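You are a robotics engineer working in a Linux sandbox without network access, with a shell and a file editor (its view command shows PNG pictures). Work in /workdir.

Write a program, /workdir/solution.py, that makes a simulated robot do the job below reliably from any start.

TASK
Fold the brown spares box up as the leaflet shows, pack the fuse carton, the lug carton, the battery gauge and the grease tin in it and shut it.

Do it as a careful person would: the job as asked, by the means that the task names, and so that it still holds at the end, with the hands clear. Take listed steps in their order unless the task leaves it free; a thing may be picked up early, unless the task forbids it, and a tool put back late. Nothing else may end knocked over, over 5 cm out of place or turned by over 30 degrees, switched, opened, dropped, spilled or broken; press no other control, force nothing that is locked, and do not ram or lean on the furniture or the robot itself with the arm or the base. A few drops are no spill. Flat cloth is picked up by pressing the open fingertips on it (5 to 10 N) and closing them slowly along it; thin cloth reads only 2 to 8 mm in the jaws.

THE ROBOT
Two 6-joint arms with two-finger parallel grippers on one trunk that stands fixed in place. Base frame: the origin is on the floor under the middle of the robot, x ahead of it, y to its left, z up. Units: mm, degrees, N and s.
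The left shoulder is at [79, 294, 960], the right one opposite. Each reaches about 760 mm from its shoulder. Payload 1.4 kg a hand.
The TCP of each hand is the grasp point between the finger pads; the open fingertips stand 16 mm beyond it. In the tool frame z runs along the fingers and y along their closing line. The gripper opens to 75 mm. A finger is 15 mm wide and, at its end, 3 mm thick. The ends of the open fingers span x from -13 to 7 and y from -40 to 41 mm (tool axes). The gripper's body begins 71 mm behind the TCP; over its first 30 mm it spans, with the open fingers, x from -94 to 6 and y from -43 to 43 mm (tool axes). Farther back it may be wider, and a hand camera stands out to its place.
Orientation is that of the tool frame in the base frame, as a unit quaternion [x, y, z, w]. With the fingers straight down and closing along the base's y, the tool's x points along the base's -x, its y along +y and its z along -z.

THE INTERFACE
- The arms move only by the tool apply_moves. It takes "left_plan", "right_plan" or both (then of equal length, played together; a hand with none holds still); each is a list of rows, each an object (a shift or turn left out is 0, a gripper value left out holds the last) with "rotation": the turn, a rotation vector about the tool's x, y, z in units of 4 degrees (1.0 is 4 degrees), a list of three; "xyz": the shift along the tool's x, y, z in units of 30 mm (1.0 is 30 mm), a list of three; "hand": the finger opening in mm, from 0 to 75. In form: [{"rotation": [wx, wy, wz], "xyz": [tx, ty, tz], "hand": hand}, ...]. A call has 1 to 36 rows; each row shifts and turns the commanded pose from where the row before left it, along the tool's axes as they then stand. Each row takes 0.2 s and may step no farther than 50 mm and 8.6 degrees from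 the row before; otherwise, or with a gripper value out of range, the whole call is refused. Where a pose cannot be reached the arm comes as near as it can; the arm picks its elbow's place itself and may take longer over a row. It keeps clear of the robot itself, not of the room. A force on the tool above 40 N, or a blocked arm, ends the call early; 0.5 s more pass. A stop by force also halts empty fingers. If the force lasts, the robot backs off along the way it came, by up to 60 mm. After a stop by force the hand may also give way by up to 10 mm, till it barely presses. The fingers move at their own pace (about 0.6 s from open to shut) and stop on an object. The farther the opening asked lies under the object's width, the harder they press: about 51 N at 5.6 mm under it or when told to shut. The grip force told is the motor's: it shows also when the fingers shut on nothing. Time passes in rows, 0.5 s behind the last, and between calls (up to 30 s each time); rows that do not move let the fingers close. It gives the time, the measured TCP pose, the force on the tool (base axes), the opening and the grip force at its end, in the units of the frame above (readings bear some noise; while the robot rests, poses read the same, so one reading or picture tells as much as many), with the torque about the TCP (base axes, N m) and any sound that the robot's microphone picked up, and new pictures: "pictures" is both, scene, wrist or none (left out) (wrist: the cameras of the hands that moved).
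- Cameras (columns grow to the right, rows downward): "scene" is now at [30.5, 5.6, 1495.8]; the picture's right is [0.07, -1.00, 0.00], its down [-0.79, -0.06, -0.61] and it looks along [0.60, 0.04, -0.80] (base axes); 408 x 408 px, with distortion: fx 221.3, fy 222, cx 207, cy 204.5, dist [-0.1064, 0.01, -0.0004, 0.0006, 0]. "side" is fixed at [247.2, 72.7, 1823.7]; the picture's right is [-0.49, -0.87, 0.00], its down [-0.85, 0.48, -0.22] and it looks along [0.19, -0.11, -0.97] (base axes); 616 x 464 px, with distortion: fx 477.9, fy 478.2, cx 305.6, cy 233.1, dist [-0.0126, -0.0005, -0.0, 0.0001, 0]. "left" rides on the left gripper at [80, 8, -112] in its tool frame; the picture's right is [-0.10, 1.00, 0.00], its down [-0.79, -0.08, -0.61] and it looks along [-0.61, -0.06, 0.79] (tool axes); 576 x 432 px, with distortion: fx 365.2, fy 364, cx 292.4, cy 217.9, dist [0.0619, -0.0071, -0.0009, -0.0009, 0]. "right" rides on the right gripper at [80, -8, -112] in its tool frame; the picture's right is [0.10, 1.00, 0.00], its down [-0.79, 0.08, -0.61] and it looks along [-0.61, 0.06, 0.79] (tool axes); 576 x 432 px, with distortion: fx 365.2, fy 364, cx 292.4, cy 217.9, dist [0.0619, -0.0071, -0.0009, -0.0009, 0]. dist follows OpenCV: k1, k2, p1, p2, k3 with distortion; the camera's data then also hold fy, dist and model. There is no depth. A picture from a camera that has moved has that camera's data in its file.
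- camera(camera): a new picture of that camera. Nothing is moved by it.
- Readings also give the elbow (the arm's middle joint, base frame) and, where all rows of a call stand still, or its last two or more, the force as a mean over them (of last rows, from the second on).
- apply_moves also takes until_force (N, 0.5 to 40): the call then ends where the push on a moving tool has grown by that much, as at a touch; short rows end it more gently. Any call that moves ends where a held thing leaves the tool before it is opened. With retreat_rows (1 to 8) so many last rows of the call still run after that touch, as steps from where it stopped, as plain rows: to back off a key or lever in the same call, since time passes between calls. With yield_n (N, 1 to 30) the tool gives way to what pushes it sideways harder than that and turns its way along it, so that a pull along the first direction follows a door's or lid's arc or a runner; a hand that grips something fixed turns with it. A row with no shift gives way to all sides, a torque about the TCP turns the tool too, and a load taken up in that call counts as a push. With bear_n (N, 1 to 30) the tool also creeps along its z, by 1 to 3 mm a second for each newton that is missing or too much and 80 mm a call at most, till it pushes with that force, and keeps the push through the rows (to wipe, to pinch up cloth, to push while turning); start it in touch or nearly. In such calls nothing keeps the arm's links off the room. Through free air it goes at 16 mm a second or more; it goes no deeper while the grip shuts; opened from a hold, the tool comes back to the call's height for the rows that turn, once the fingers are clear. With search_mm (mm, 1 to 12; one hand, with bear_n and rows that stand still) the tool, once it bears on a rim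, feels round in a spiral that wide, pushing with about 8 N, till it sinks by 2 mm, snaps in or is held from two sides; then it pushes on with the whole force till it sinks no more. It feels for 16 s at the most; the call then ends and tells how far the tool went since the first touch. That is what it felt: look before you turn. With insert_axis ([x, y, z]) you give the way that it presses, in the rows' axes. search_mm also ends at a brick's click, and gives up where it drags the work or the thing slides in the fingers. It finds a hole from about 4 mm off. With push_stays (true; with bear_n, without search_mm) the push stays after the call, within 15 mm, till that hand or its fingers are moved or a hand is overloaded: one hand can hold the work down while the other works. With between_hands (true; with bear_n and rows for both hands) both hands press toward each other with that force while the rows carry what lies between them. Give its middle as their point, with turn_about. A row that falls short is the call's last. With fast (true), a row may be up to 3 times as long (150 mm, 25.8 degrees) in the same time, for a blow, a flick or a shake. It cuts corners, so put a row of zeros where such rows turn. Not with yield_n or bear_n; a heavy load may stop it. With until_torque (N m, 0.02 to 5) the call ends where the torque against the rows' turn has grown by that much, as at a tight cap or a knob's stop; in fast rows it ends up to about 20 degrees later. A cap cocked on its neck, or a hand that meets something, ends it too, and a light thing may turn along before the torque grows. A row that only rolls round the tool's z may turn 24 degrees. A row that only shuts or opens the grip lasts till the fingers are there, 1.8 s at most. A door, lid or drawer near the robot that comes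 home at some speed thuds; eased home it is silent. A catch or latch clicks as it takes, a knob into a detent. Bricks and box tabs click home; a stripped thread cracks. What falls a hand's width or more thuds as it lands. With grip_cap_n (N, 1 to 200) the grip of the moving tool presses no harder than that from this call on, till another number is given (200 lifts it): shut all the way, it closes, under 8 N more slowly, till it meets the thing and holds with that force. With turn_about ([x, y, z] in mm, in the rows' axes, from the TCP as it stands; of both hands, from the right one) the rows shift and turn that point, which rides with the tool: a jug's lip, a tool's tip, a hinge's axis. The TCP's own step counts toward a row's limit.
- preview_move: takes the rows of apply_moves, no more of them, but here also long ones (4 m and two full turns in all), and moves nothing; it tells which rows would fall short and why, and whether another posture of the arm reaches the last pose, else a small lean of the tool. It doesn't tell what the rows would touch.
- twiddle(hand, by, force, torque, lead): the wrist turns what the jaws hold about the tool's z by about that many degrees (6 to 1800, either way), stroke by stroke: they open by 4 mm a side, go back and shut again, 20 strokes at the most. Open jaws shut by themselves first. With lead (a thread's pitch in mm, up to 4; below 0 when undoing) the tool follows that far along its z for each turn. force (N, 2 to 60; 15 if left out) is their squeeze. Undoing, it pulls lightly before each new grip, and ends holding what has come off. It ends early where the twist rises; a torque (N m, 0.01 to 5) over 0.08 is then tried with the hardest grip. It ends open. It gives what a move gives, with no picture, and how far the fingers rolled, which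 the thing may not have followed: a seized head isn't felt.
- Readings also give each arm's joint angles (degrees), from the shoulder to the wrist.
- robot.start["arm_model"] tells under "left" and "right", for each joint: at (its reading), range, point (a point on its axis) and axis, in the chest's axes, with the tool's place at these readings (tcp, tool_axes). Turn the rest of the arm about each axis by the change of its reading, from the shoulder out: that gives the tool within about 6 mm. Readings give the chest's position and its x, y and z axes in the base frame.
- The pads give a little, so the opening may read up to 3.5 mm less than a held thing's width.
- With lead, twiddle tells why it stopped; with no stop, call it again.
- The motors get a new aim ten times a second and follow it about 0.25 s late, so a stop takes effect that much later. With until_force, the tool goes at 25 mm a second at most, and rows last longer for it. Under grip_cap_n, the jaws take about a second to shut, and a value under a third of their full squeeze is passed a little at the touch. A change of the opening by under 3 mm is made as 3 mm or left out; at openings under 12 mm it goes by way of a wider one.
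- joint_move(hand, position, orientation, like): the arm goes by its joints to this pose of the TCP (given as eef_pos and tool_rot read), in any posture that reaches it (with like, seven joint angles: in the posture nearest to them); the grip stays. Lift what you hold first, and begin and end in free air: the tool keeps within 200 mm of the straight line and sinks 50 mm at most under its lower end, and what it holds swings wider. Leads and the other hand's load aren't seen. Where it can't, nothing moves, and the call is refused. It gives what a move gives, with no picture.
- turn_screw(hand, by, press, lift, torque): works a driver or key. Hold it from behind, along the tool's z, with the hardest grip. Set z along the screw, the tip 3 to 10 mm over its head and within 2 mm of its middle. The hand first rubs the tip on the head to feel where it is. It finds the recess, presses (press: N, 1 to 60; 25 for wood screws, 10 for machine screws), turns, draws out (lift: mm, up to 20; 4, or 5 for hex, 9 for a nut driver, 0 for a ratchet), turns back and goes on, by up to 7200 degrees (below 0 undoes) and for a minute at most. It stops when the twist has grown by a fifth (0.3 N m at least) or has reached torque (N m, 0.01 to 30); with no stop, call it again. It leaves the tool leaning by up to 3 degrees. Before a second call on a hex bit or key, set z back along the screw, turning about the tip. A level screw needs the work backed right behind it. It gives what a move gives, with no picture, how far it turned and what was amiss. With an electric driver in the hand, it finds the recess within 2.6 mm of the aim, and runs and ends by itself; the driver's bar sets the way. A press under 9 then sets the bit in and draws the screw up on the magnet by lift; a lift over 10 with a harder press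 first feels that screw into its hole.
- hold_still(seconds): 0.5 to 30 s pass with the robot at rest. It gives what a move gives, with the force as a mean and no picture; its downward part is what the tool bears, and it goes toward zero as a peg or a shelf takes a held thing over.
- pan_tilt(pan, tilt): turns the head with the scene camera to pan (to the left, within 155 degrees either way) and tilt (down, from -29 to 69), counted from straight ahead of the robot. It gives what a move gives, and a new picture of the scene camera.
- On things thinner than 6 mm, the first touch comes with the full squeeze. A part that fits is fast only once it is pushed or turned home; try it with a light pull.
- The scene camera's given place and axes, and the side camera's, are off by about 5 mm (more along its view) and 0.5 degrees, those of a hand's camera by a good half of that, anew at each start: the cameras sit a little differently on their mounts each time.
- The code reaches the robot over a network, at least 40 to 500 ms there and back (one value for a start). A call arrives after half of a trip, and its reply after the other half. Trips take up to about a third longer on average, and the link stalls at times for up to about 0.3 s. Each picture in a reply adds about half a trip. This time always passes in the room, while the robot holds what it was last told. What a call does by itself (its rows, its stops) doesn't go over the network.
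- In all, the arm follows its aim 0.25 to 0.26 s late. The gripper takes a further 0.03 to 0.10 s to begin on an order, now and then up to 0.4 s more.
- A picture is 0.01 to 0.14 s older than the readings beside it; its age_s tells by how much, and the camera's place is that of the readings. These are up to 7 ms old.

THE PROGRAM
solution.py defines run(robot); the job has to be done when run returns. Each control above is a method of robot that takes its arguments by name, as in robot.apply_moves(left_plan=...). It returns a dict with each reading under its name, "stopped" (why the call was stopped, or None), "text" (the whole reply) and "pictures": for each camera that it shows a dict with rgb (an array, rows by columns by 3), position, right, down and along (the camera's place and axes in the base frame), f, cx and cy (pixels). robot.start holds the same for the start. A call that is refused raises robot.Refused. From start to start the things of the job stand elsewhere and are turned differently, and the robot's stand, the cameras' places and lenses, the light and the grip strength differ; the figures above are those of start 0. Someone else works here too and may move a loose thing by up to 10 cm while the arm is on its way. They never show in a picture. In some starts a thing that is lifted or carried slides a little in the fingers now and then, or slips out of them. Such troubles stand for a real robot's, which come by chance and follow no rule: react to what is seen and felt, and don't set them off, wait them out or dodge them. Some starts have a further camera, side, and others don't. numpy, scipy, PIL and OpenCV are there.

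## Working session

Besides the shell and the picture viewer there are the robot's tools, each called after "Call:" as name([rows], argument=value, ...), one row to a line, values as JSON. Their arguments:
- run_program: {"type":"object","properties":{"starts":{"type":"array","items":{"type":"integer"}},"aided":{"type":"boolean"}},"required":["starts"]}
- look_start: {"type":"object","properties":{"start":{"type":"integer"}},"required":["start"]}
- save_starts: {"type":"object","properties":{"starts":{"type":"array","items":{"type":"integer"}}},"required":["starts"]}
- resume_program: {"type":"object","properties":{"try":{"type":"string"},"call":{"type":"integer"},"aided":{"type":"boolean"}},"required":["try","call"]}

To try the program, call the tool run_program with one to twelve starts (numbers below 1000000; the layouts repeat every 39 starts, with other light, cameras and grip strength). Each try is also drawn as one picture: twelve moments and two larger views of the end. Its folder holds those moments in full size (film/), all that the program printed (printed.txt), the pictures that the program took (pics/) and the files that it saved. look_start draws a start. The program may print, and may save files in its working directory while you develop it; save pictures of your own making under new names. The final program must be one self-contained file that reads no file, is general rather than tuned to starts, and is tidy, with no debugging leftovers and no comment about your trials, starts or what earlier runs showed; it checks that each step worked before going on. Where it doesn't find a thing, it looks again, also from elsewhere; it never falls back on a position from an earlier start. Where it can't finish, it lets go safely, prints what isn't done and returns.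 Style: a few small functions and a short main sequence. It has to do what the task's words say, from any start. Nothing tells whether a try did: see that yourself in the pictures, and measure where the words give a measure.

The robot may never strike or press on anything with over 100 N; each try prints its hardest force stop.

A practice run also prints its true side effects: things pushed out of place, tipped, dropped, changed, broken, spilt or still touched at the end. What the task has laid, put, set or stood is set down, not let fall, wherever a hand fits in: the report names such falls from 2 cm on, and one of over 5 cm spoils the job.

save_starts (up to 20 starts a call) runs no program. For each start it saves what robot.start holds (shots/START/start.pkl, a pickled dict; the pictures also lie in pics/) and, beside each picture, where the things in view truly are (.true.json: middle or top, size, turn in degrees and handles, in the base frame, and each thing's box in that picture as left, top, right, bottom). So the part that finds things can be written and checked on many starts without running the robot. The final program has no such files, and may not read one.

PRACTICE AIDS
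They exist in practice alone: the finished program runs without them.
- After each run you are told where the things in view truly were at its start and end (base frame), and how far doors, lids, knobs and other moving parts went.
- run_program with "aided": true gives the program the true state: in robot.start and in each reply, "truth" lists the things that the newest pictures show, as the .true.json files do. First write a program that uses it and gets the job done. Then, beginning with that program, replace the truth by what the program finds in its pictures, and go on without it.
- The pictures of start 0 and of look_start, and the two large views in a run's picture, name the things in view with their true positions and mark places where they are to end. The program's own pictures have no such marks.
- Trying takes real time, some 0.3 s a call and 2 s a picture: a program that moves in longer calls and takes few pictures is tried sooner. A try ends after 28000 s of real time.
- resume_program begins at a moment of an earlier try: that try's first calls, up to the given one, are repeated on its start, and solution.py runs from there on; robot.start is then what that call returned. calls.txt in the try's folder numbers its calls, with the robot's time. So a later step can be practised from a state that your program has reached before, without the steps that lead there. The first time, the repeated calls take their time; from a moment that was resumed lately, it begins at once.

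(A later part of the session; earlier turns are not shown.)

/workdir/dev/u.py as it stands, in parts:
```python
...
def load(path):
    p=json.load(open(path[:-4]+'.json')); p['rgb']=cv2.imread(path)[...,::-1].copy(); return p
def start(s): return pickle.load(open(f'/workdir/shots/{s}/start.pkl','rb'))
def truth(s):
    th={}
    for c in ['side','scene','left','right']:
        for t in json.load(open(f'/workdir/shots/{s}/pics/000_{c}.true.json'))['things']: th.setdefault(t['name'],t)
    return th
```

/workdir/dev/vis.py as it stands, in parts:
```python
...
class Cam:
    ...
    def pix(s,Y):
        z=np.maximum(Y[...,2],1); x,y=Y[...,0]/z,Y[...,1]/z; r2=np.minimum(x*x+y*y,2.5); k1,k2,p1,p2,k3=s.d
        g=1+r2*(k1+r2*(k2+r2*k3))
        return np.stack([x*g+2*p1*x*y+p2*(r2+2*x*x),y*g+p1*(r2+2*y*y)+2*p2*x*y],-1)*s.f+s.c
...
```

```bash
cd /workdir && cat dev/vis.py dev/errfit.py dev/fitlog.py solution.py
```

```text
import numpy as np, cv2
from scipy.spatial.transform import Rotation as Rot
from kin import rot,rz,rv
HALF=1.5
def sym(pts): return pts+[(-x,y) for x,y in pts[::-1]]
def make_panels():
    "name: parent, hinge point, hinge axis, convex outline (flat, anticlockwise), which outline edges are cut edges"
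    P={'base':(None,(0,0),(1,0),sym([(96.5,-76.5),(96.5,76.5)]),[]),
       'front':('base',(0,-76.5),(-1,0),sym([(96.5,-124.7),(96.5,-76.5)]),[0,2]),
       'top':('front',(0,-124.7),(-1,0),sym([(92.9,-131.4),(92.9,-124.7)]),[0,2]),
       'inner':('top',(0,-131.4),(-1,0),sym([(90,-178),(92.8,-131.4)]),[0,2,3]),
       'back':('base',(0,76.5),(1,0),sym([(96,76.5),(96,124.6)]),[0,2]),
       'lid':('back',(0,124.6),(1,0),sym([(92,124.6),(92,267.6)]),[]),
       'flap':('lid',(0,267.6),(1,0),sym([(86,267.6),(75,307)]),[0,1,2])}
    for s,n in ((1,'+'),(-1,'-')):
        for name,par,h,ax,pts,cut in (
            ('side','base',(96.5,0),(0,-s),[(96.5,-73.3),(144.5,-73.3),(144.5,73.3),(96.5,73.3)],[1]),
            ('fear','side'+n,(120,-73.3),(-1,0),[(99.5,-133.5),(132,-133.5),(142.5,-115),(142.5,-73.3),(99.5,-73.3)],[0,1,2,4]),
            ('bear','side'+n,(120,73.3),(1,0),[(99.5,73.3),(142.5,73.3),(142.5,109),(132,127.5),(99.5,127.5)],[1,2,3,4]),
            ('wing','lid',(92,200),(0,-s),[(92,130.5),(103.5,135.5),(115,146),(124.3,160.8),(131,176),(131,246),(92,260)],[0,1,2,3,4,5])):
            P[name+n]=(par,(s*h[0],h[1]),ax,[(s*x,y) for x,y in pts],cut)
    return P
PANELS=make_panels()
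def panel_frames(ang):
    "pose (R,t) of each panel, taking flat coordinates to the box frame"
    F={}
    for n,(par,h,ax,_,_) in PANELS.items():
        if par is None: F[n]=(np.eye(3),np.zeros(3)); continue
        Q=rot([*ax,0],ang.get(n,0)); h=np.array([*h,HALF]); R,t=F[par]
        F[n]=(R@Q,t+R@(h-Q@h))
    return F
def cut_samples(step=4):
    S=[]
    for n,(_,_,_,pts,cut) in PANELS.items():
        pts=np.array(pts,float); c=pts.mean(0)
        for i in cut:
            a,b=pts[i],pts[(i+1)%len(pts)]; L=np.linalg.norm(b-a); d=(b-a)/L; o=np.array([d[1],-d[0]]); o*=np.sign(o@(a-c))
            k=max(1,int((L-3)/step))
            for t in (np.arange(k)+.5)/k:
                p=a+d*(1.5+t*(L-3))
                if n=='inner' and i==3 and 33<abs(p[0])<72:
                    if not 37<abs(p[0])<68: continue
                    p=p+[0,-2.7]; S.append((n,9,*p,*o)); continue
                S.append((n,i,*p,*o))
    for s in (1,-1):
        for x in np.arange(37,70,4.):
            S+=[('base',0,s*x,-73.5,0,1),('base',1,s*x,-68.5,0,-1)]
        S+=[('base',2,s*34,-71,s,0),('base',3,s*72,-71,-s,0)]
    return np.array([s[0] for s in S]),np.array([s[1] for s in S]),np.array([(s[2],s[3],HALF) for s in S]),np.array([(s[4],s[5],0) for s in S])
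SN,SI,SP,SO=cut_samples()
class Cam:
    def __init__(s,p):
        s.f=np.array([p['f'],p.get('fy',p['f'])]); s.c=np.array([p['cx'],p['cy']]); s.d=np.array(p.get('dist',[0]*5),float)
        s.R=np.array([p['right'],p['down'],p['along']],float).T; u,_,v=np.linalg.svd(s.R); s.R=u@v
        s.t=np.array(p['position'],float); s.rgb=p['rgb']
        im=cv2.GaussianBlur(s.rgb.astype(np.float32),(0,0),.7); s.im=im
        s.brown=(im[...,0]-im[...,2])/(im.sum(2)+30)
    def pix(s,Y):
        z=np.maximum(Y[...,2],1); x,y=Y[...,0]/z,Y[...,1]/z; r2=np.minimum(x*x+y*y,2.5); k1,k2,p1,p2,k3=s.d
        g=1+r2*(k1+r2*(k2+r2*k3))
        return np.stack([x*g+2*p1*x*y+p2*(r2+2*x*x),y*g+p1*(r2+2*y*y)+2*p2*x*y],-1)*s.f+s.c
def at(img,uv):
    uv=uv.astype(np.float32); sh=uv.shape[:-1]; uv=uv.reshape(-1,sh[-1],2)
    out=np.concatenate([cv2.remap(img,u[...,0],u[...,1],cv2.INTER_LINEAR,borderMode=cv2.BORDER_CONSTANT,borderValue=np.nan) for u in np.array_split(uv,len(uv)//30000+1)])
    return out.reshape(sh+img.shape[2:])
def finger_mask(cam,side,w):
    g=1 if side=='left' else -1
    A=np.array([[-.1*g,1,0],[-.79,-.08*g,-.61],[-.61,-.06*g,.79]]); u,_,v=np.linalg.svd(A); A=u@v
    m=np.zeros(cam.rgb.shape[:2],np.uint8); c=np.array([80,8*g,-112])
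    parts=[[(x,s*(w/2+y),z) for x,y,z in ((8,-2,18),(8,5,18),(-12,-2,18),(-12,5,18),(8,-2,-70),(8,30,-70),(-90,-2,-70),(-90,15,-70))] for s in (1,-1)]
    parts.append([(x,y,z) for x in (8,-94) for y in (-70,70) for z in (-66,-90)])
    for p in parts:
        Y=(np.array(p)-c)@A.T; uv=Y[:,:2]/Y[:,2:]*cam.f+cam.c
        cv2.fillConvexPoly(m,cv2.convexHull(uv.astype(np.int32)),1)
    return cv2.dilate(m,np.ones((9,9),np.uint8))>0
def coarse(cam,R,t,span=30,turn=8,step=3):
    "R,t: camera in the box frame; shifts and turns it in the table plane"
    keep=SN!='base'; P=SP[keep][::2]; O=SO[keep][::2]
    xs=np.arange(-220,220,1.5); ys=np.arange(-260,390,1.5); G=np.stack([*np.meshgrid(xs,ys),np.full((len(ys),len(xs)),2.)],-1)
    Y=(G-t)@R; top=at(cam.brown,cam.pix(Y)); top[Y[...,2]<20]=np.nan
    top=cv2.GaussianBlur(np.nan_to_num(np.clip(top/.06,-1,1)).astype(np.float32),(0,0),1.)
    d=np.arange(-span,span+.1,step); D=np.stack(np.meshgrid(d,d),-1).reshape(-1,1,2); best=(-1e9,)
    for a in np.arange(-turn,turn+.1,1.5):
        Q=rz(a)[:2,:2]; f=lambda X: at(top,((X[:,:2]-t[:2])@Q.T+t[:2]+D-[xs[0],ys[0]])/1.5)
        i,o=f(P-3*O),f(P+3*O); sc=np.nansum(np.minimum(i,-o).clip(-.5,1)-.5*np.minimum(-i,1).clip(0,1),1)-np.hypot(*D[:,0].T)*.03-abs(a)*.1
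        k=sc.argmax()
        if sc[k]>best[0]: best=(sc[k],a,D[k,0])
    _,a,d=best
    return rz(-a)@R,t-rz(-a)@[*d,0]
def edge_points(ang,t):
    F=panel_frames(ang); P=np.zeros_like(SP); O=P.copy(); N=P.copy()
    for n,(R,tt) in F.items():
        k=SN==n; P[k]=SP[k]@R.T+tt; O[k]=SO[k]@R.T; N[k]=R[:,2]
    v=t-P; up=np.sign((v*N).sum(1)); facing=np.sign((v*O).sum(1))
    return P-N*(HALF*up*facing)[:,None],O,N
def search(cam,R,t,ang,reach):
    P,O,N=edge_points(ang,t); f=lambda X: cam.pix((X-t)@R)
    uv=f(P); d=f(P+np.cross(O,N)*.5)-uv; n=np.c_[d[:,1],-d[:,0]]; n/=np.linalg.norm(n,axis=1,keepdims=True)+1e-9
    n*=np.sign(((f(P+O*.5)-uv)*n).sum(1))[:,None]
    s=np.arange(-reach-3,reach+3.1); prof=at(cam.brown,uv[:,None]+s[None,:,None]*n[:,None])
    i=(prof[:,:-6]+prof[:,1:-5])/2; o=(prof[:,6:]+prof[:,5:-1])/2
    g=np.nan_to_num(np.where((i>.04)&(o<.02),prof[:,2:-4]-prof[:,4:-2],0)); s=s[3:-3]
    k=(g*(1-.3*(s/reach)**2)).argmax(1); r=np.arange(len(k)); ok=(g[r,k]>.04)&(k>0)&(k<len(s)-1)&(((P-t)@R)[:,2]>30)
    k=k.clip(1,len(s)-2); a,b,c=g[r,k-1],g[r,k],g[r,k+1]; off=s[k]+np.clip((a-c)/(2*(a-2*b+c)-1e-9),-1,1)
    return P,uv+off[:,None]*n,n,ok
def refine(cam,R0,t0,ang={},sig=(8,3),reaches=(14,10,6,4,3,3)):
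    R,t=R0,t0
    for reach in reaches:
        P,q,n,ok=search(cam,R,t,ang,reach); P,q,n=P[ok],q[ok],n[ok]
        for _ in range(3):
            res=lambda x: ((cam.pix((P-t-x[:3])@(Rot.from_rotvec(np.radians(x[3:])).as_matrix()@R))-q)*n).sum(1)
            r=res(np.zeros(6)); J=np.array([(res(e*.01)-r)/.01 for e in np.eye(6)]).T
            w=1/(1+(r/(reach/4))**2)/4; W=np.diag(1/np.repeat(sig,3)**2)
            H=J.T@(J*w[:,None])+W; x=-np.linalg.solve(H,J.T@(w*r)+W@np.r_[t-t0,rv(R@R0.T)])
            t=t+x[:3]; R=Rot.from_rotvec(np.radians(x[3:])).as_matrix()@R
    return R,t,dict(n=(abs(r)<1.5).sum(),rms=np.median(abs(r)) if len(r) else 9,H=H,ok=ok,r=r,q=q)
def draw(cam,R,t,ang={},info=None):
    im=cam.rgb[...,::-1].copy(); P,O,N=edge_points(ang,t); Y=(P-t)@R
    for i,q in enumerate(cam.pix(Y)):
        if Y[i,2]>20 and abs(q).max()<2000: cv2.circle(im,(int(q[0]*16),int(q[1]*16)),16,(0,255,0) if info is None or info['ok'][i] else (0,0,255),-1,cv2.LINE_AA,4)
    return im
from lib import *
from scipy.optimize import least_squares
np.set_printoptions(precision=2)
F=pickle.load(open('fits.pkl','rb'))
def grav(side,q):
    p,R,P,A=chain(side,q); m=[(1,(P[1]+P[2])/2,1.47),(2,(P[2]+P[3])/2,.98),(3,(P[3]+P[4])/2,.47),(4,P[4]+R[:,2]*10,.4),(5,P[4]+R[:,2]*75,.65)]
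    return np.array([sum(np.cross(c-P[j],[0,0,-9.81*w/1000])@A[j] for k,c,w in m if k>=j) for j in range(6)])
K=np.array([80,80,80,10,10,10.])
def prep(l):
    side=l['side'];o=l['o']; mp=np.array(o[side+'_eef_pos']); mR=Rot.from_quat(o[side+'_tool_rot']).as_matrix()
    l['q']=ik(side,mp,mR)[0]; p,R,_,_=chain(side,l['q'])
    l['cR']=R.T@l['camR']; l['ct']=R.T@(l['camt']-p); l['g']=grav(side,l['q']); l['dq']=l['q']-ik(side,l['p'],l['Rc'])[0]
    l['ext']=jac(side,l['q']).T@np.r_[o[side+'_force'],o[side+'_ft_torque']]
    BR=l['B'][0]; T=np.kron(np.eye(2),BR); C=T@np.linalg.inv(l['H'])@T.T+np.diag([.6]*3+[.15]*3)**2
    l['W']=np.linalg.cholesky(np.linalg.inv(C)).T
def err(l,x,mode):
    tau=l['g']+(K*np.radians(l['dq']) if l['kind']=='press' else 0)
    q=l['q']+x[:6]+x[6:12]*tau+x[12:18]*np.tanh(tau/np.array([.5,.5,.5,.1,.1,.1]))+x[27:33]*np.tanh(l['dq']/.2)
    p,R,_,_=chain(l['side'],q)
    cR=R@Rot.from_rotvec(np.radians(x[21:24])).as_matrix()@l['cR']; ct=p+R@(l['ct']+x[18:21])+x[24:27]
    return np.r_[ct-l['t'],rv(cR@l['R'].T)],(cR@l['cR'].T@[0,0,1.])
def tiperr(l,e):
    v=l['R']@l['cR'].T@(np.array([0,0,16])-l['ct']); return e[:3]+np.cross(np.radians(e[3:]),v)
if __name__=='__main__':
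 for r in F:
  for side in ('left','right'):
    L=[l for l in F[r] if l['side']==side and l['n']>70 and l['rms']<.6 and l['kind']=='free']
    for l in L: prep(l)
    print(r,side,len(L),'raw tip err',np.mean([tiperr(l,err(l,np.zeros(33),0)[0]) for l in L],0),np.std([tiperr(l,err(l,np.zeros(33),0)[0]) for l in L],0))
    for mode,sig in (('off',[3]*6+[0]*12+[3]*3+[.4]*3+[1]*3+[0]*6),('flex',[3]*6+[.5]*6+[0]*6+[3]*3+[.4]*3+[1]*3+[0]*6),('all',[3]*6+[.5]*6+[.7]*6+[3]*3+[.4]*3+[1]*3+[.5]*6)):
        sig=np.array(sig,float)
        f=lambda y: np.concatenate([l['W']@err(l,y*sig,mode)[0] for l in L]+[y])
        y=least_squares(f,np.zeros(33),loss='soft_l1').x; x=y*sig
        E=np.array([err(l,x,mode)[0] for l in L]); Et=np.array([tiperr(l,e) for l,e in zip(L,E)])
        print('  ',mode,'tip',np.median(abs(Et),0)*1.5,'rot',np.median(abs(E[:,3:]),0)*1.5,'off',x[:6],'cam',x[18:24])
        if mode=='all': print('      flex',x[6:12],'back',x[12:18],'dir',x[27:])
from lib import *
from vis import *
import time,collections
out={};ims=[];RES=collections.defaultdict(list)
for r in ('1','19','33'):
  D=pickle.load(open(f'/workdir/runs/010_start{r}/log.pkl','rb')); B=Box(D['T']['']['centre'],D['T']['']['yaw']); rows=[]
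  for i,l in enumerate(D['log']):
    o=l['o']; side=l['side']; cam=Cam(o['pictures'][side]); t0=time.time()
    cam.brown[finger_mask(cam,side,o[side+'_gripper_width'])]=np.nan
    R0=B.R.T@cam.R; tt=B.R.T@(cam.t-B.c)
    R,t=coarse(cam,R0,tt); R,t,info=refine(cam,R,t,sig=(15,5))
    rows.append(dict(side=side,kind=l['kind'],p=l['p'],Rc=l['R'],o={k:v for k,v in o.items() if k not in('pictures','truth')},camR=cam.R,camt=cam.t,R=B.R@R,t=B.R@t+B.c,n=info['n'],rms=info['rms'],H=info['H'],B=(B.R,B.c)))
    if r=='19' and i%3==0 and i<44:
        print(i,side,info['n'],round(info['rms'],2),B.R@(t-tt),rv(B.R@R@R0.T@B.R.T),round(time.time()-t0,2)); ims.append(draw(cam,R,t,{},info)[:340])
    if info['n']>60 and info['rms']<.8:
        P,O,N=edge_points({},t); ok=info['ok']; 
        for k,q in zip(np.where(ok)[0],info['q']):
            u0=cam.pix((P[k]-t)@R); u1=cam.pix((P[k]+O[k]-t)@R); e=cam.pix((P[k]+np.cross(O[k],N[k])-t)@R)-u0; nn=np.array([e[1],-e[0]])
            RES[SN[k].strip('+-'),SI[k]].append(((q-u0)@nn/((u1-u0)@nn),abs(SP[k,0]),SP[k,1]))
  out[r]=rows
pickle.dump(out,open('fits.pkl','wb'))
for k in sorted(RES):
    v=np.array(RES[k]); j=1 if np.ptp(v[:,1])>np.ptp(v[:,2]) else 2; m=np.median(v[:,j])
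    print(k[0],k[1],len(v),'%.2f lo %.2f hi %.2f'%(np.median(v[:,0]),np.median(v[v[:,j]<=m,0]),np.median(v[v[:,j]>=m,0])),end=' | ')
cv2.imwrite('/tmp/m.png',np.vstack([np.hstack(ims[i*3:i*3+3]) for i in range(3)]))
import sys; sys.path.insert(0,'/workdir/dev')
from lib import *
def run(robot):
    rng=np.random.default_rng(int(robot.start['left_eef_pos'][0]*10))
    arms={s:Arm(robot,s) for s in ('left','right')}
    park={'left':[300,430,960],'right':[300,-430,960]}
    for s,a in arms.items(): a.go(park[s],DOWN,say=False)
    T=things(robot.camera(camera='side')); B=Box(T['']['centre'],T['']['yaw'])
    log=[]
    def rec(a,o,kind):
        log.append(dict(side=a.side,kind=kind,p=a.p.copy(),R=a.R.copy(),o=o))
    def ok(s,p,R,zmin):
        Bl=arm_balls(s,p,R); hi=Bl[(Bl[:,:3]-p)@R[:,2]<-60]
        return margin(s,p,R)>6 and plate_gap(Bl)>30 and (hi[:,2]-hi[:,3]).min()>zmin and (Bl[:,0]+Bl[:,3]).max()<B.c[0]+190
    for s,a in arms.items():
        n=0
        while n<22:
            az,tl,c=rng.uniform(0,360),rng.uniform(0,45),rng.uniform(0,360)
            R=frame(rz(az)@[np.sin(np.radians(tl)),0,-np.cos(np.radians(tl))],rz(c)@[1,0,0])
            p=B.P(rng.uniform(-150,150),rng.uniform(-190,300),rng.uniform(70,150))
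            if not ok(s,p,R,790): continue
            cam=p+R@[80,0,-112]; d=R@[-.35,0,.94]; q=B.R.T@(cam+d*(740-cam[2])/d[2]-B.c)
            if abs(q[0])>130 or not -170<q[1]<280 or d[2]>-.75: continue
            w=Rot.from_matrix(a.R.T@R).as_rotvec()
            if not all(margin(s,a.p+(p-a.p)*t,a.R@Rot.from_rotvec(w*t).as_matrix())>3 and plate_gap(arm_balls(s,a.p+(p-a.p)*t,a.R@Rot.from_rotvec(w*t).as_matrix()))>25 for t in np.linspace(.1,.9,9)): continue
            rec(a,a.go(p,R,pictures='wrist',say=False),'free'); n+=1
        a.go(park[s],DOWN,say=False)
    for s,a in arms.items():
        for R in (DOWN,ry(-25)@DOWN):
            g=1 if s=='left' else -1
            c=[B.P(0,-215),B.P(0,340)]; pt=max(c,key=lambda v:v[1]*g); p=pt-R@[0,0,16]
            if not ok(s,p,R,760): continue
            a.go(p+[0,0,60],R,hand=40,say=False); rec(a,a.go(p+[0,0,30],pictures='wrist',hand=0,n=4),'free')
            for d in ([0,0,0],[0,0,-20],[0,0,-45],[15,0,-45],[-15,0,-45],[0,15,-45],[0,-15,-45],[0,0,-10],[0,0,30]):
                rec(a,a.go(p+d,step=8,pictures='wrist'),'press')
            a.go(p+[0,0,100],hand=75,say=False)
        a.go(park[s],DOWN,say=False)
    pickle.dump(dict(log=log,start=robot.start,T=T),open('log.pkl','wb'))
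    print('\n'*2500)
```

View /workdir/start0/pics/000_side.png

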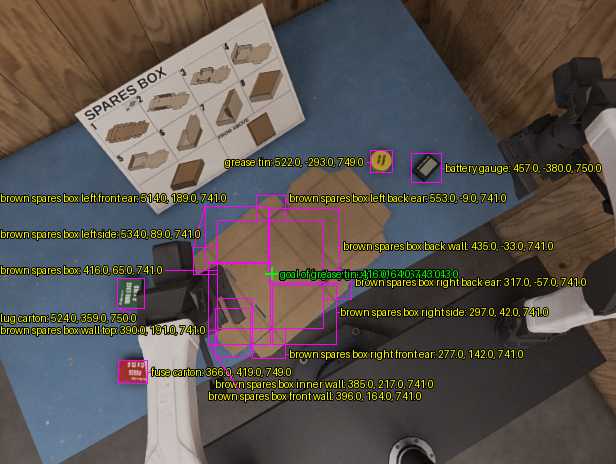

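```bash
cd /workdir && ls runs runs/006* && cat dev/mont.py && python3 - <<'E'
import sys; sys.path.insert(0,'dev')
from u import *
for s in range(39):
    T=truth(s); b=T['brown spares box']
    print(s,np.round(b['centre']),round(b['yaw']),[ (k[:4],np.round(T[k]['centre'][:2]).astype(int).tolist(),round(T[k].get('yaw',0))) for k in ('fuse carton','lug carton','battery gauge','grease tin') if k in T])
print(json.dumps(truth(1),indent=0)[:100])
print(list(truth(1)))
E
```

```text
runs:
003_start0
004_start0
005_start0
006_start0
007_start1
008_start1
009_start1
010_start1
010_start19
010_start33

runs/006_start0:
calls.txt
film
film.png
pics
printed.txt
solution.py
import sys,glob,cv2,numpy as np,os
# mont.py run cam first last step cols [y0 y1 x0 x1] [scale]
a=sys.argv[1:]
run=sorted(glob.glob('/workdir/runs/*'))[-1] if a[0]=='-' else glob.glob(f'/workdir/runs/{a[0]}*')[0]
fs=sorted(glob.glob(f'{run}/pics/*_{a[1]}.png'))
fs=[fs[int(i)] for i in a[2].split(',')] if ',' in a[2] else fs[slice(*[int(x) if x else None for x in a[2].split(':')])]
cols=int(a[3]); ims=[]
for f in fs:
    im=cv2.imread(f)
    if len(a)>7: im=im[int(a[4]):int(a[5]),int(a[6]):int(a[7])]
    sc=float(a[-1]) if len(a) in (5,9) else 1
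    im=cv2.resize(im,None,fx=sc,fy=sc,interpolation=cv2.INTER_CUBIC if sc>1 else cv2.INTER_AREA); cv2.putText(im,os.path.basename(f)[:-4],(2,12),0,.45,(0,255,255),1); ims.append(im)
h=max(i.shape[0] for i in ims);w=max(i.shape[1] for i in ims)
ims=[cv2.copyMakeBorder(i,0,h-i.shape[0],0,w-i.shape[1],0) for i in ims]
while len(ims)%cols: ims.append(ims[0]*0)
cv2.imwrite('/tmp/m.png',np.vstack([np.hstack(ims[i:i+cols]) for i in range(0,len(ims),cols)]))
0 [416.  65. 741.] -169 [('fuse', [366, 419], 59), ('lug ', [524, 359], -31), ('batt', [457, -380], 108), ('grea', [522, -293], 139)]
1 [319.  90. 741.] 176 [('fuse', [310, 347], -131), ('lug ', [359, 444], -39), ('batt', [385, -407], -174), ('grea', [508, -290], -113)]
2 [439. 100. 741.] -156 [('fuse', [561, 364], -77), ('lug ', [405, 357], -117), ('batt', [330, -270], 120), ('grea', [483, -333], 4)]
3 [395.  60. 741.] 11 [('fuse', [478, 471], -136), ('lug ', [299, 533], -26), ('batt', [371, -257], 48), ('grea', [263, -168], -119)]
4 [499.  61. 741.] -179 [('fuse', [437, 458], -142), ('lug ', [388, 312], -87), ('batt', [380, -229], -163), ('grea', [493, -338], 16)]
5 [367. -42. 741.] 169 [('fuse', [310, 313], -57), ('lug ', [483, 388], -91), ('batt', [499, -364], -20), ('grea', [405, -412], -101)]
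6 [370.   4. 741.] -14 [('fuse', [219, 288], 50), ('lug ', [345, 387], 42), ('batt', [235, -315], 54), ('grea', [404, -262], 175)]
7 [388. 128. 741.] -153 [('fuse', [267, 338], -85), ('lug ', [358, 361], -44), ('batt', [376, -373], 95), ('grea', [575, -278], 144)]
8 [422.  78. 741.] -37 [('fuse', [303, 544], 173), ('lug ', [391, 525], 90), ('batt', [343, -198], -2), ('grea', [547, -223], -158)]
9 [408.  29. 741.] -13 [('fuse', [533, 390], -64), ('lug ', [343, 433], -126), ('batt', [345, -242], 178), ('grea', [457, -271], -176)]
10 [ 430. -117.  741.] -11 [('fuse', [434, 293], -169), ('lug ', [615, 373], -146), ('batt', [460, -381], -79), ('grea', [595, -325], 30)]
11 [385. 181. 741.] -148 [('fuse', [408, 466], -50), ('lug ', [289, 441], 53), ('batt', [357, -307], -119), ('grea', [282, -63], 32)]
12 [452. -10. 741.] 160 [('fuse', [320, 346], -150), ('lug ', [531, 390], 166), ('batt', [582, -325], -118), ('grea', [401, -422], 86)]
13 [367.  98. 741.] -157 [('fuse', [278, 399], 85), ('lug ', [536, 266], -102), ('batt', [533, -243], -172), ('grea', [256, -155], -76)]
14 [404.  86. 741.] 143 [('fuse', [454, 372], 44), ('lug ', [296, 426], -36), ('batt', [245, -343], 32), ('grea', [630, -173], 119)]
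15 [469. 219. 742.] -154 [('fuse', [394, 507], -105), ('lug ', [550, 574], 144), ('batt', [494, -172], -145), ('grea', [606, -201], 44)]
16 [501.  18. 741.] -5 [('fuse', [321, 224], -119), ('lug ', [390, 381], 123), ('batt', [484, -320], -131), ('grea', [372, -406], -21)]
17 [521.  92. 741.] -166 [('fuse', [490, 477], 95), ('lug ', [646, 430], 131), ('batt', [472, -341], 127), ('grea', [564, -354], 141)]
18 [472. 127. 741.] -164 [('fuse', [333, 399], 114), ('lug ', [553, 341], -3), ('batt', [589, -297], -24), ('grea', [395, -316], 51)]
19 [443.  35. 741.] -172 [('fuse', [422, 412], 51), ('lug ', [288, 296], 79), ('batt', [296, -311], -1), ('grea', [452, -392], 41)]
20 [528. 100. 741.] 157 [('fuse', [377, 299], -170), ('lug ', [718, 323], 84), ('batt', [680, -226], 56), ('grea', [560, -322], 140)]
21 [438. 224. 741.] 164 [('fuse', [368, 482], -144), ('lug ', [485, 449], -74), ('batt', [356, -191], 11), ('grea', [273, -133], 112)]
22 [494. 141. 741.] -180 [('fuse', [321, 367], -89), ('lug ', [345, 619], 70), ('batt', [325, -111], 32), ('grea', [508, -265], 54)]
23 [345. 222. 741.] 149 [('fuse', [254, 491], 162), ('lug ', [397, 516], 98), ('batt', [486, -303], 90), ('grea', [571, -219], 50)]
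24 [506. 231. 741.] 175 [('fuse', [415, 484], 38), ('lug ', [534, 491], -22), ('batt', [454, -149], -156), ('grea', [498, -251], 164)]
25 [554. 115. 741.] 160 [('fuse', [435, 382], 105), ('lug ', [561, 446], -48), ('batt', [424, -261], 106), ('grea', [545, -389], 54)]
26 [510. 138. 741.] 154 [('fuse', [542, 558], -5), ('lug ', [569, 439], 2), ('batt', [660, -157], -119), ('grea', [577, -249], -95)]
27 [505. 104. 741.] -156 [('fuse', [512, 329], -168), ('lug ', [672, 309], 66), ('batt', [400, -303], -73), ('grea', [517, -355], 159)]
28 [341. -16. 741.] 166 [('fuse', [239, 320], -65), ('lug ', [510, 255], 150), ('batt', [262, -405], -130), ('grea', [457, -391], 173)]
29 [418.  68. 741.] 165 [('fuse', [353, 467], 36), ('lug ', [565, 408], 29), ('batt', [593, -176], -140), ('grea', [473, -332], -37)]
30 [401. 118. 741.] 140 [('fuse', [422, 456], -131), ('lug ', [594, 386], 14), ('batt', [421, -231], 108), ('grea', [583, -252], 35)]
31 [507. 116. 741.] -176 [('fuse', [374, 384], -87), ('lug ', [449, 391], -102), ('batt', [367, -271], -100), ('grea', [459, -280], -168)]
32 [479.  92. 741.] 154 [('fuse', [569, 419], -62), ('lug ', [382, 342], -174), ('batt', [536, -354], 115), ('grea', [436, -304], 116)]
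33 [465. -25. 741.] -174 [('fuse', [378, 274], -88), ('lug ', [563, 288], 34), ('batt', [499, -423], -146), ('grea', [359, -382], -58)]
34 [438.  29. 741.] 176 [('fuse', [313, 402], -31), ('lug ', [545, 356], -77), ('batt', [351, -420], -124), ('grea', [555, -393], -16)]
35 [506.  91. 741.] -174 [('fuse', [510, 393], 126), ('lug ', [418, 312], -87), ('batt', [521, -421], 92), ('grea', [720, -405], -179)]
36 [426.  44. 741.] 141 [('fuse', [361, 333], 87), ('lug ', [597, 315], 170), ('batt', [303, -345], -104), ('grea', [405, -280], 167)]
37 [378.  85. 741.] 149 [('fuse', [368, 317], 36), ('lug ', [392, 462], -105), ('batt', [290, -327], -136), ('grea', [484, -286], -137)]
38 [343.  -5. 741.] -168 [('fuse', [302, 289], 123), ('lug ', [467, 270], 3), ('batt', [244, -471], -125), ('grea', [543, -339], -88)]
{
"brown spares box": {
"name": "brown spares box",
"centre": [
319.0,
90.0,
741.0
],
"size": [
193.
['brown spares box', 'fuse carton', 'brown spares box inside', 'lug carton', 'battery gauge', 'grease tin', 'brown spares box lid', 'brown spares box lid flap', 'brown spares box left lid wing', 'brown spares box back wall', 'brown spares box right lid wing', 'brown spares box front wall', 'brown spares box wall top', 'brown spares box right front ear', 'brown spares box inner wall', 'brown spares box left back ear']
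```

```bash
cd /workdir && ls runs/010_start1/pics | sed -n '1,60p' | tr '\n' ' ' && python3 - <<'E'
import cv2,glob,numpy as np
fs=sorted(glob.glob('/workdir/runs/010_start1/pics/*_left.png'))
print(len(fs))
ims=[cv2.imread(fs[i]) for i in (3,8,23,25)]
cv2.imwrite('/tmp/m.png',np.vstack([np.hstack(ims[:2]),np.hstack(ims[2:])]))
E
```

```text
000_left.json 000_left.png 000_right.json 000_right.png 000_scene.json 000_scene.png 000_side.json 000_side.png 003_side.json 003_side.png 004_left.json 004_left.png 006_left.json 006_left.png 008_left.json 008_left.png 009_left.json 009_left.png 011_left.json 011_left.png 012_left.json 012_left.png 013_left.json 013_left.png 015_left.json 015_left.png 016_left.json 016_left.png 018_left.json 018_left.png 019_left.json 019_left.png 021_left.json 021_left.png 022_left.json 022_left.png 024_left.json 024_left.png 025_left.json 025_left.png 027_left.json 027_left.png 028_left.json 028_left.png 029_left.json 029_left.png 031_left.json 031_left.png 032_left.json 032_left.png 034_left.json 034_left.png 035_left.json 035_left.png 038_right.json 038_right.png 040_right.json 040_right.png 041_right.json 041_right.png 43
```

View /tmp/m.png

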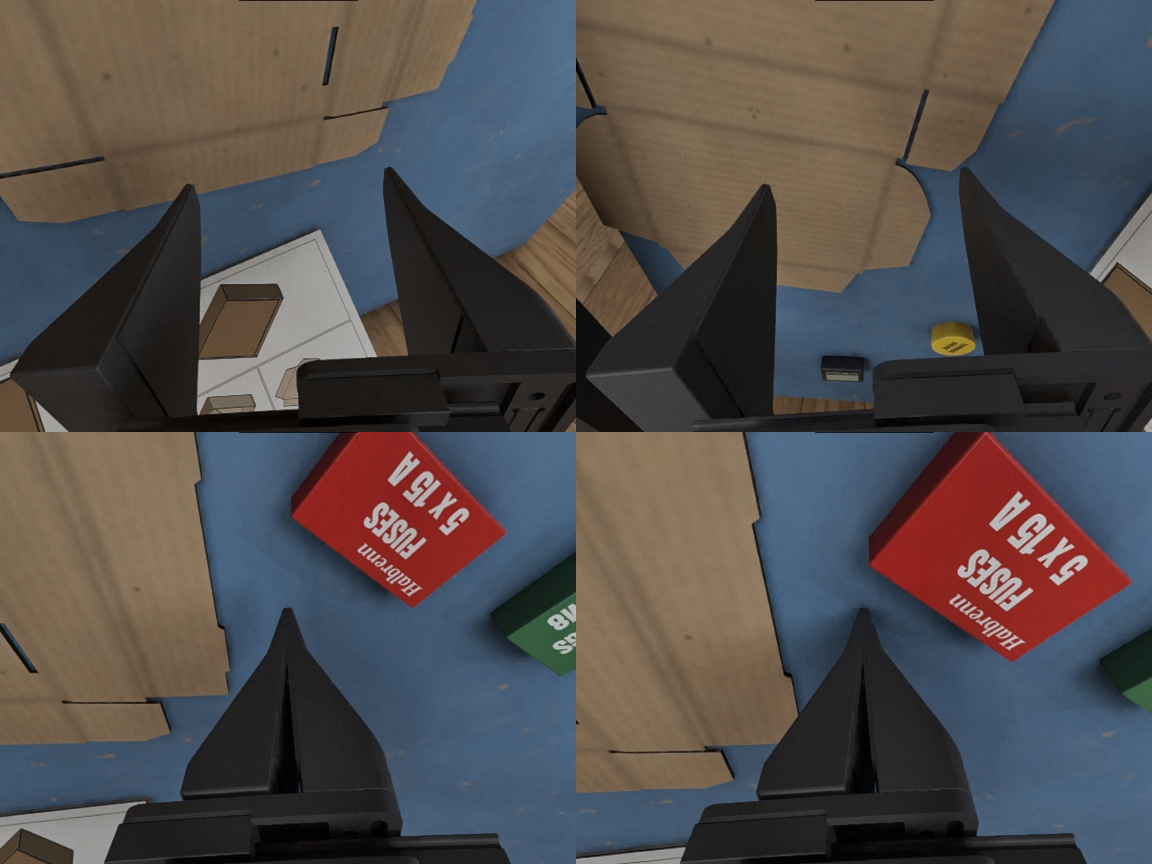

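```bash
cd /workdir/dev && cat > tips.py <<'E'
from lib import *
from vis import *
import u
def tool_cam(o,side):
    c=Cam(o['pictures'][side]); p=np.array(o[side+'_eef_pos']); R=Rot.from_quat(o[side+'_tool_rot']).as_matrix()
    return c,R.T@c.R,R.T@(c.t-p)
def find_tip(img,uv):
    x0,y0=int(uv[0])-25,int(uv[1])-25
    g=cv2.resize(img[y0:y0+50,x0:x0+50],None,fx=4,fy=4,interpolation=cv2.INTER_CUBIC)
    lo,hi=np.percentile(g,3),np.median(g[:40])
    if hi<lo*1.6+5: return None
    m=(g<(lo+hi)/2).astype(np.uint8); n,lab,st,_=cv2.connectedComponentsWithStats(m)
    ks=[k for k in range(1,n) if st[k,1]+st[k,3]==200]
    if not ks: return None
    k=max(ks,key=lambda k:st[k,4]); ys,xs=np.nonzero(lab==k); top=ys.min()
    if top<5: return None
    s=ys<top+12
    return np.array([x0+(xs[s].mean()+.5)/4-.5,y0+(top)/4-.5]),np.ptp(xs[s])/4
if __name__=='__main__':
  out={}
  for s in range(39):
    st=u.start(s)
    for side in ('left','right'):
        c,R,t=tool_cam(st,side); r=[]
        for sg in (-1,1):
            X=np.array([0,sg*39,16.]); uv=c.pix((X-t)@R); f=find_tip(c.im.max(2),uv)
            if f is not None and 2<f[1]<10: r.append(f[0]-uv)
        if len(r)==2: out.setdefault(side,[]).append(np.ravel(r))
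  for side in out:
    a=np.array(out[side]); print(side,len(a),np.median(a,0),a.std(0),'sep',np.median(a[:,2]-a[:,0]),(a[:,2]-a[:,0]).std(),(a[:,3]-a[:,1]).std())
  for r in ('1','19','33'):
    D=pickle.load(open(f'/workdir/runs/010_start{r}/log.pkl','rb'))
    for side in ('left','right'):
        L=[l['o'] for l in D['log'] if l['side']==side and l['o'][side+'_gripper_width']>70]
        c,R,t=tool_cam(L[0],side); im=np.percentile([Cam(o['pictures'][side]).im.max(2) for o in L],70,axis=0).astype(np.float32)
        print(r,side,t,[find_tip(im,c.pix((np.array([0,sg*39,16.])-t)@R))[0]-c.pix((np.array([0,sg*39,16.])-t)@R) for sg in (-1,1)])
        L=[l['o'] for l in D['log'] if l['side']==side and l['o'][side+'_gripper_width']<5]
        if L:
            im=np.percentile([Cam(o['pictures'][side]).im.max(2) for o in L],70,axis=0).astype(np.float32)
            print('   closed',find_tip(im,c.pix((np.array([0,0,16.])-t)@R))[0]-c.pix((np.array([0,0,16.])-t)@R),L[0][side+'_gripper_width'])
E
python3 tips.py
```

```text
right 25 [ -2.2 -12.6   4.1 -11.7] [5.4 7.4 5.9 4.4] sep 6.481271959527135 7.138225117487065 5.542459002648724
left 32 [ -4.9 -10.6   2.6 -12.4] [5.8 5.4 7.1 5.6] sep 7.972463429284801 5.7539849625987385 0.9063956184269432
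1 left [  79.1    7.4 -112.2] [array([-11.1,  -4.5]), array([-1.1, -6.1])]
   closed [-6.1 -5.4] 0.0
1 right [  80.3   -7.9 -112.3] [array([ -5.5, -14.7]), array([ -3.7, -14.2])]
   closed [ -5.7 -14.9] 0.0
19 left [  80.5    6.8 -112.3] [array([-6.5, -6.7]), array([ 3.1, -8. ])]
   closed [-2.1 -7.9] 0.0
19 right [  79.8   -7.5 -112.7] [array([ -4.2, -15. ]), array([  1.8, -14.1])]
   closed [ -2.6 -15.2] 0.0
33 left [  79.     7.4 -112.2] [array([ 1. , -6.8]), array([ 8.6, -7.9])]
   closed [ 4.6 -7.9] 0.0
33 right [  80.    -7.7 -112.7] [array([ 8.4, -9.7]), array([16.4, -8.6])]
   closed [ 9.4 -9.7] 0.0
```

```bash
cd /workdir/dev && cat fric.py stiff.py && python3 - <<'E'
from lib import *
import u
st=u.start(1); print(st.keys()); print(st['text'][:1500]); 
for s in (0,1,2,3,25): print(u.start(s)['chest position'],u.start(s)['chest axes'])
print(json.dumps(u.truth(1)['brown spares box lid']) if 0 else u.truth(1)['brown spares box lid'], u.truth(1)['brown spares box'])
E
cat /workdir/runs/006_start0/calls.txt | cut -c1-150 | head -20
```

```text
from errfit import *
for r in F:
  for side in ('left','right'):
    L=[l for l in F[r] if l['side']==side][:22]
    for l in L: prep(l)
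    S=[];Q=[];G=[]
    for a,b in zip(L,L[1:]):
        w=Rot.from_matrix(a['Rc'].T@b['Rc']).as_rotvec()
        q0=ik(side,a['p']+(b['p']-a['p'])*.85,a['Rc']@Rot.from_rotvec(w*.85).as_matrix())[0]
        S.append(np.tanh((ik(side,b['p'],b['Rc'])[0]-q0)/.5)); Q.append(b['dq']); G.append(b['g'])
    S,Q,G=map(np.array,(S,Q,G)); out=[]
    for j in range(6):
        A=np.c_[np.ones(len(S)),-S[:,j]]; x=np.linalg.lstsq(A,Q[:,j],rcond=None)[0]; out.append([*x,np.std(Q[:,j]-A@x)])
    out=np.array(out); print(r,side,'bias',out[:,0],'fr',out[:,1],'res',out[:,2])
print(G.mean(0),G.std(0))
from lib import *
np.set_printoptions(precision=2)
for r in ('1','19','33'):
  D=pickle.load(open(f'/workdir/runs/010_start{r}/log.pkl','rb'))
  for side in ('left','right'):
    X=[];Y=[];E=[]
    for l in D['log']:
        if l['side']!=side or l['o']['stopped']: continue
        o=l['o']; q=neutral(side,o[side+'_joint angles']); p,R,_,_=chain(side,q)
        mp=np.array(o[side+'_eef_pos']); mR=Rot.from_quat(o[side+'_tool_rot']).as_matrix()
        E.append(np.r_[p-mp,rv(R@mR.T)])
        q=ik(side,mp,mR)[0]; qc=ik(side,l['p'],l['R'])[0]
        X.append(np.radians(q-qc)); Y.append(jac(side,q).T@np.r_[o[side+'_force'],o[side+'_ft_torque']])
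    X=np.array(X);Y=np.array(Y)
    print(r,side,'fkerr',np.abs(E).max(0))
    k=[np.polyfit(X[:,i],Y[:,i],1) for i in range(6)]
    print('   k',np.array(k)[:,0],'res',np.array([np.std(Y[:,i]-np.polyval(k[i],X[:,i])) for i in range(6)]))
    print('   free dq mean',np.degrees(X[:22].mean(0)),'std',np.degrees(X[:22].std(0)),'tau std',Y[:22].std(0))
dict_keys(['stopped', 'text', 'time', 'left_eef_pos', 'left_tool_rot', 'left_force', 'left_ft_torque', 'left_gripper_width', 'left_gripper_force', 'left_joint angles', 'left_elbow', 'right_eef_pos', 'right_tool_rot', 'right_force', 'right_ft_torque', 'right_gripper_width', 'right_gripper_force', 'right_joint angles', 'right_elbow', 'chest position', 'chest axes', 'head pan, tilt', 'pictures', 'arm_model'])
time: 0.0
left_eef_pos: [287.8, 166.7, 983.0]
left_tool_rot: [0.001, 1.0, 0.0, -0.004]
left_force: [0.1, 0.7, 0.4]
left_ft_torque: [-0.03, -0.02, 0.0]
left_gripper_width: 75.0
left_gripper_force: 0.0
left_joint angles: [26.0, 7.1, 0.0, 96.5, 76.9, 89.8, 25.9]
left_elbow: [107.0, 277.1, 1222.0]
right_eef_pos: [311.7, -115.0, 951.9]
right_tool_rot: [-0.003, 1.0, 0.004, -0.001]
right_force: [-0.3, 0.0, -0.1]
right_ft_torque: [0.0, 0.0, 0.01]
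right_gripper_width: 75.0
right_gripper_force: 0.0
right_joint angles: [31.8, 16.9, 0.0, 91.5, 71.4, 89.5, 31.5]
right_elbow: [141.9, -249.0, 1213.0]
chest position: [0.0, 0.0, 960.0]
chest axes: [[1.0, -0.0004, 0.0], [0.0004, 1.0, 0.0], [0.0, 0.0, 1.0]]
head pan, tilt: [4.6, 61.3]
[0.1, -0.2, 960.0] [[1.0, -0.0004, 0.0], [0.0004, 1.0, 0.0], [0.0, 0.0, 1.0]]
[0.0, 0.0, 960.0] [[1.0, -0.0004, 0.0], [0.0004, 1.0, 0.0], [0.0, 0.0, 1.0]]
[-0.1, 0.0, 960.2] [[1.0, -0.0004, 0.0], [0.0004, 1.0, 0.0], [0.0, 0.0, 1.0]]
[0.1, -0.1, 959.9] [[1.0, -0.0004, 0.0], [0.0004, 1.0, 0.0], [0.0, 0.0, 1.0]]
[-0.2, 0.1, 959.9] [[1.0, -0.0004, 0.0], [0.0004, 1.0, 0.0], [0.0, 0.0, 1.0]]
{'name': 'brown spares box lid', 'centre': [305.0, -106.0, 741.0], 'moves': 'turns', 'axis': [-1.0, 0.07, 0.0], 'pivot': [310.0, -34.0, 741.0], 'now': 0.0, 'shut_open': [90.0, 0.0], 'box': [215, 269, 292, 319]} {'name': 'brown spares box', 'centre': [319.0, 90.0, 741.0], 'size': [193.0, 153.0, 3.0], 'yaw': 176.0, 'tilt': 0, 'foot_top_z': [740.0, 743.0], 'box': [267, 163, 376, 273]}
1 1.6 s apply_moves
2 5.6 s apply_moves
3 7.6 s apply_moves
4 8.6 s apply_moves
5 9.8 s apply_moves
6 11.8 s apply_moves
7 13.4 s apply_moves
8 15.8 s apply_moves
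9 17.2 s apply_moves
10 17.3 s camera
11 19.2 s apply_moves
12 19.3 s camera
13 21.1 s apply_moves
14 21.2 s camera
15 23.1 s apply_moves
16 23.2 s camera
17 25.1 s apply_moves
18 25.1 s camera
19 27.2 s apply_moves
20 28.0 s apply_moves
```

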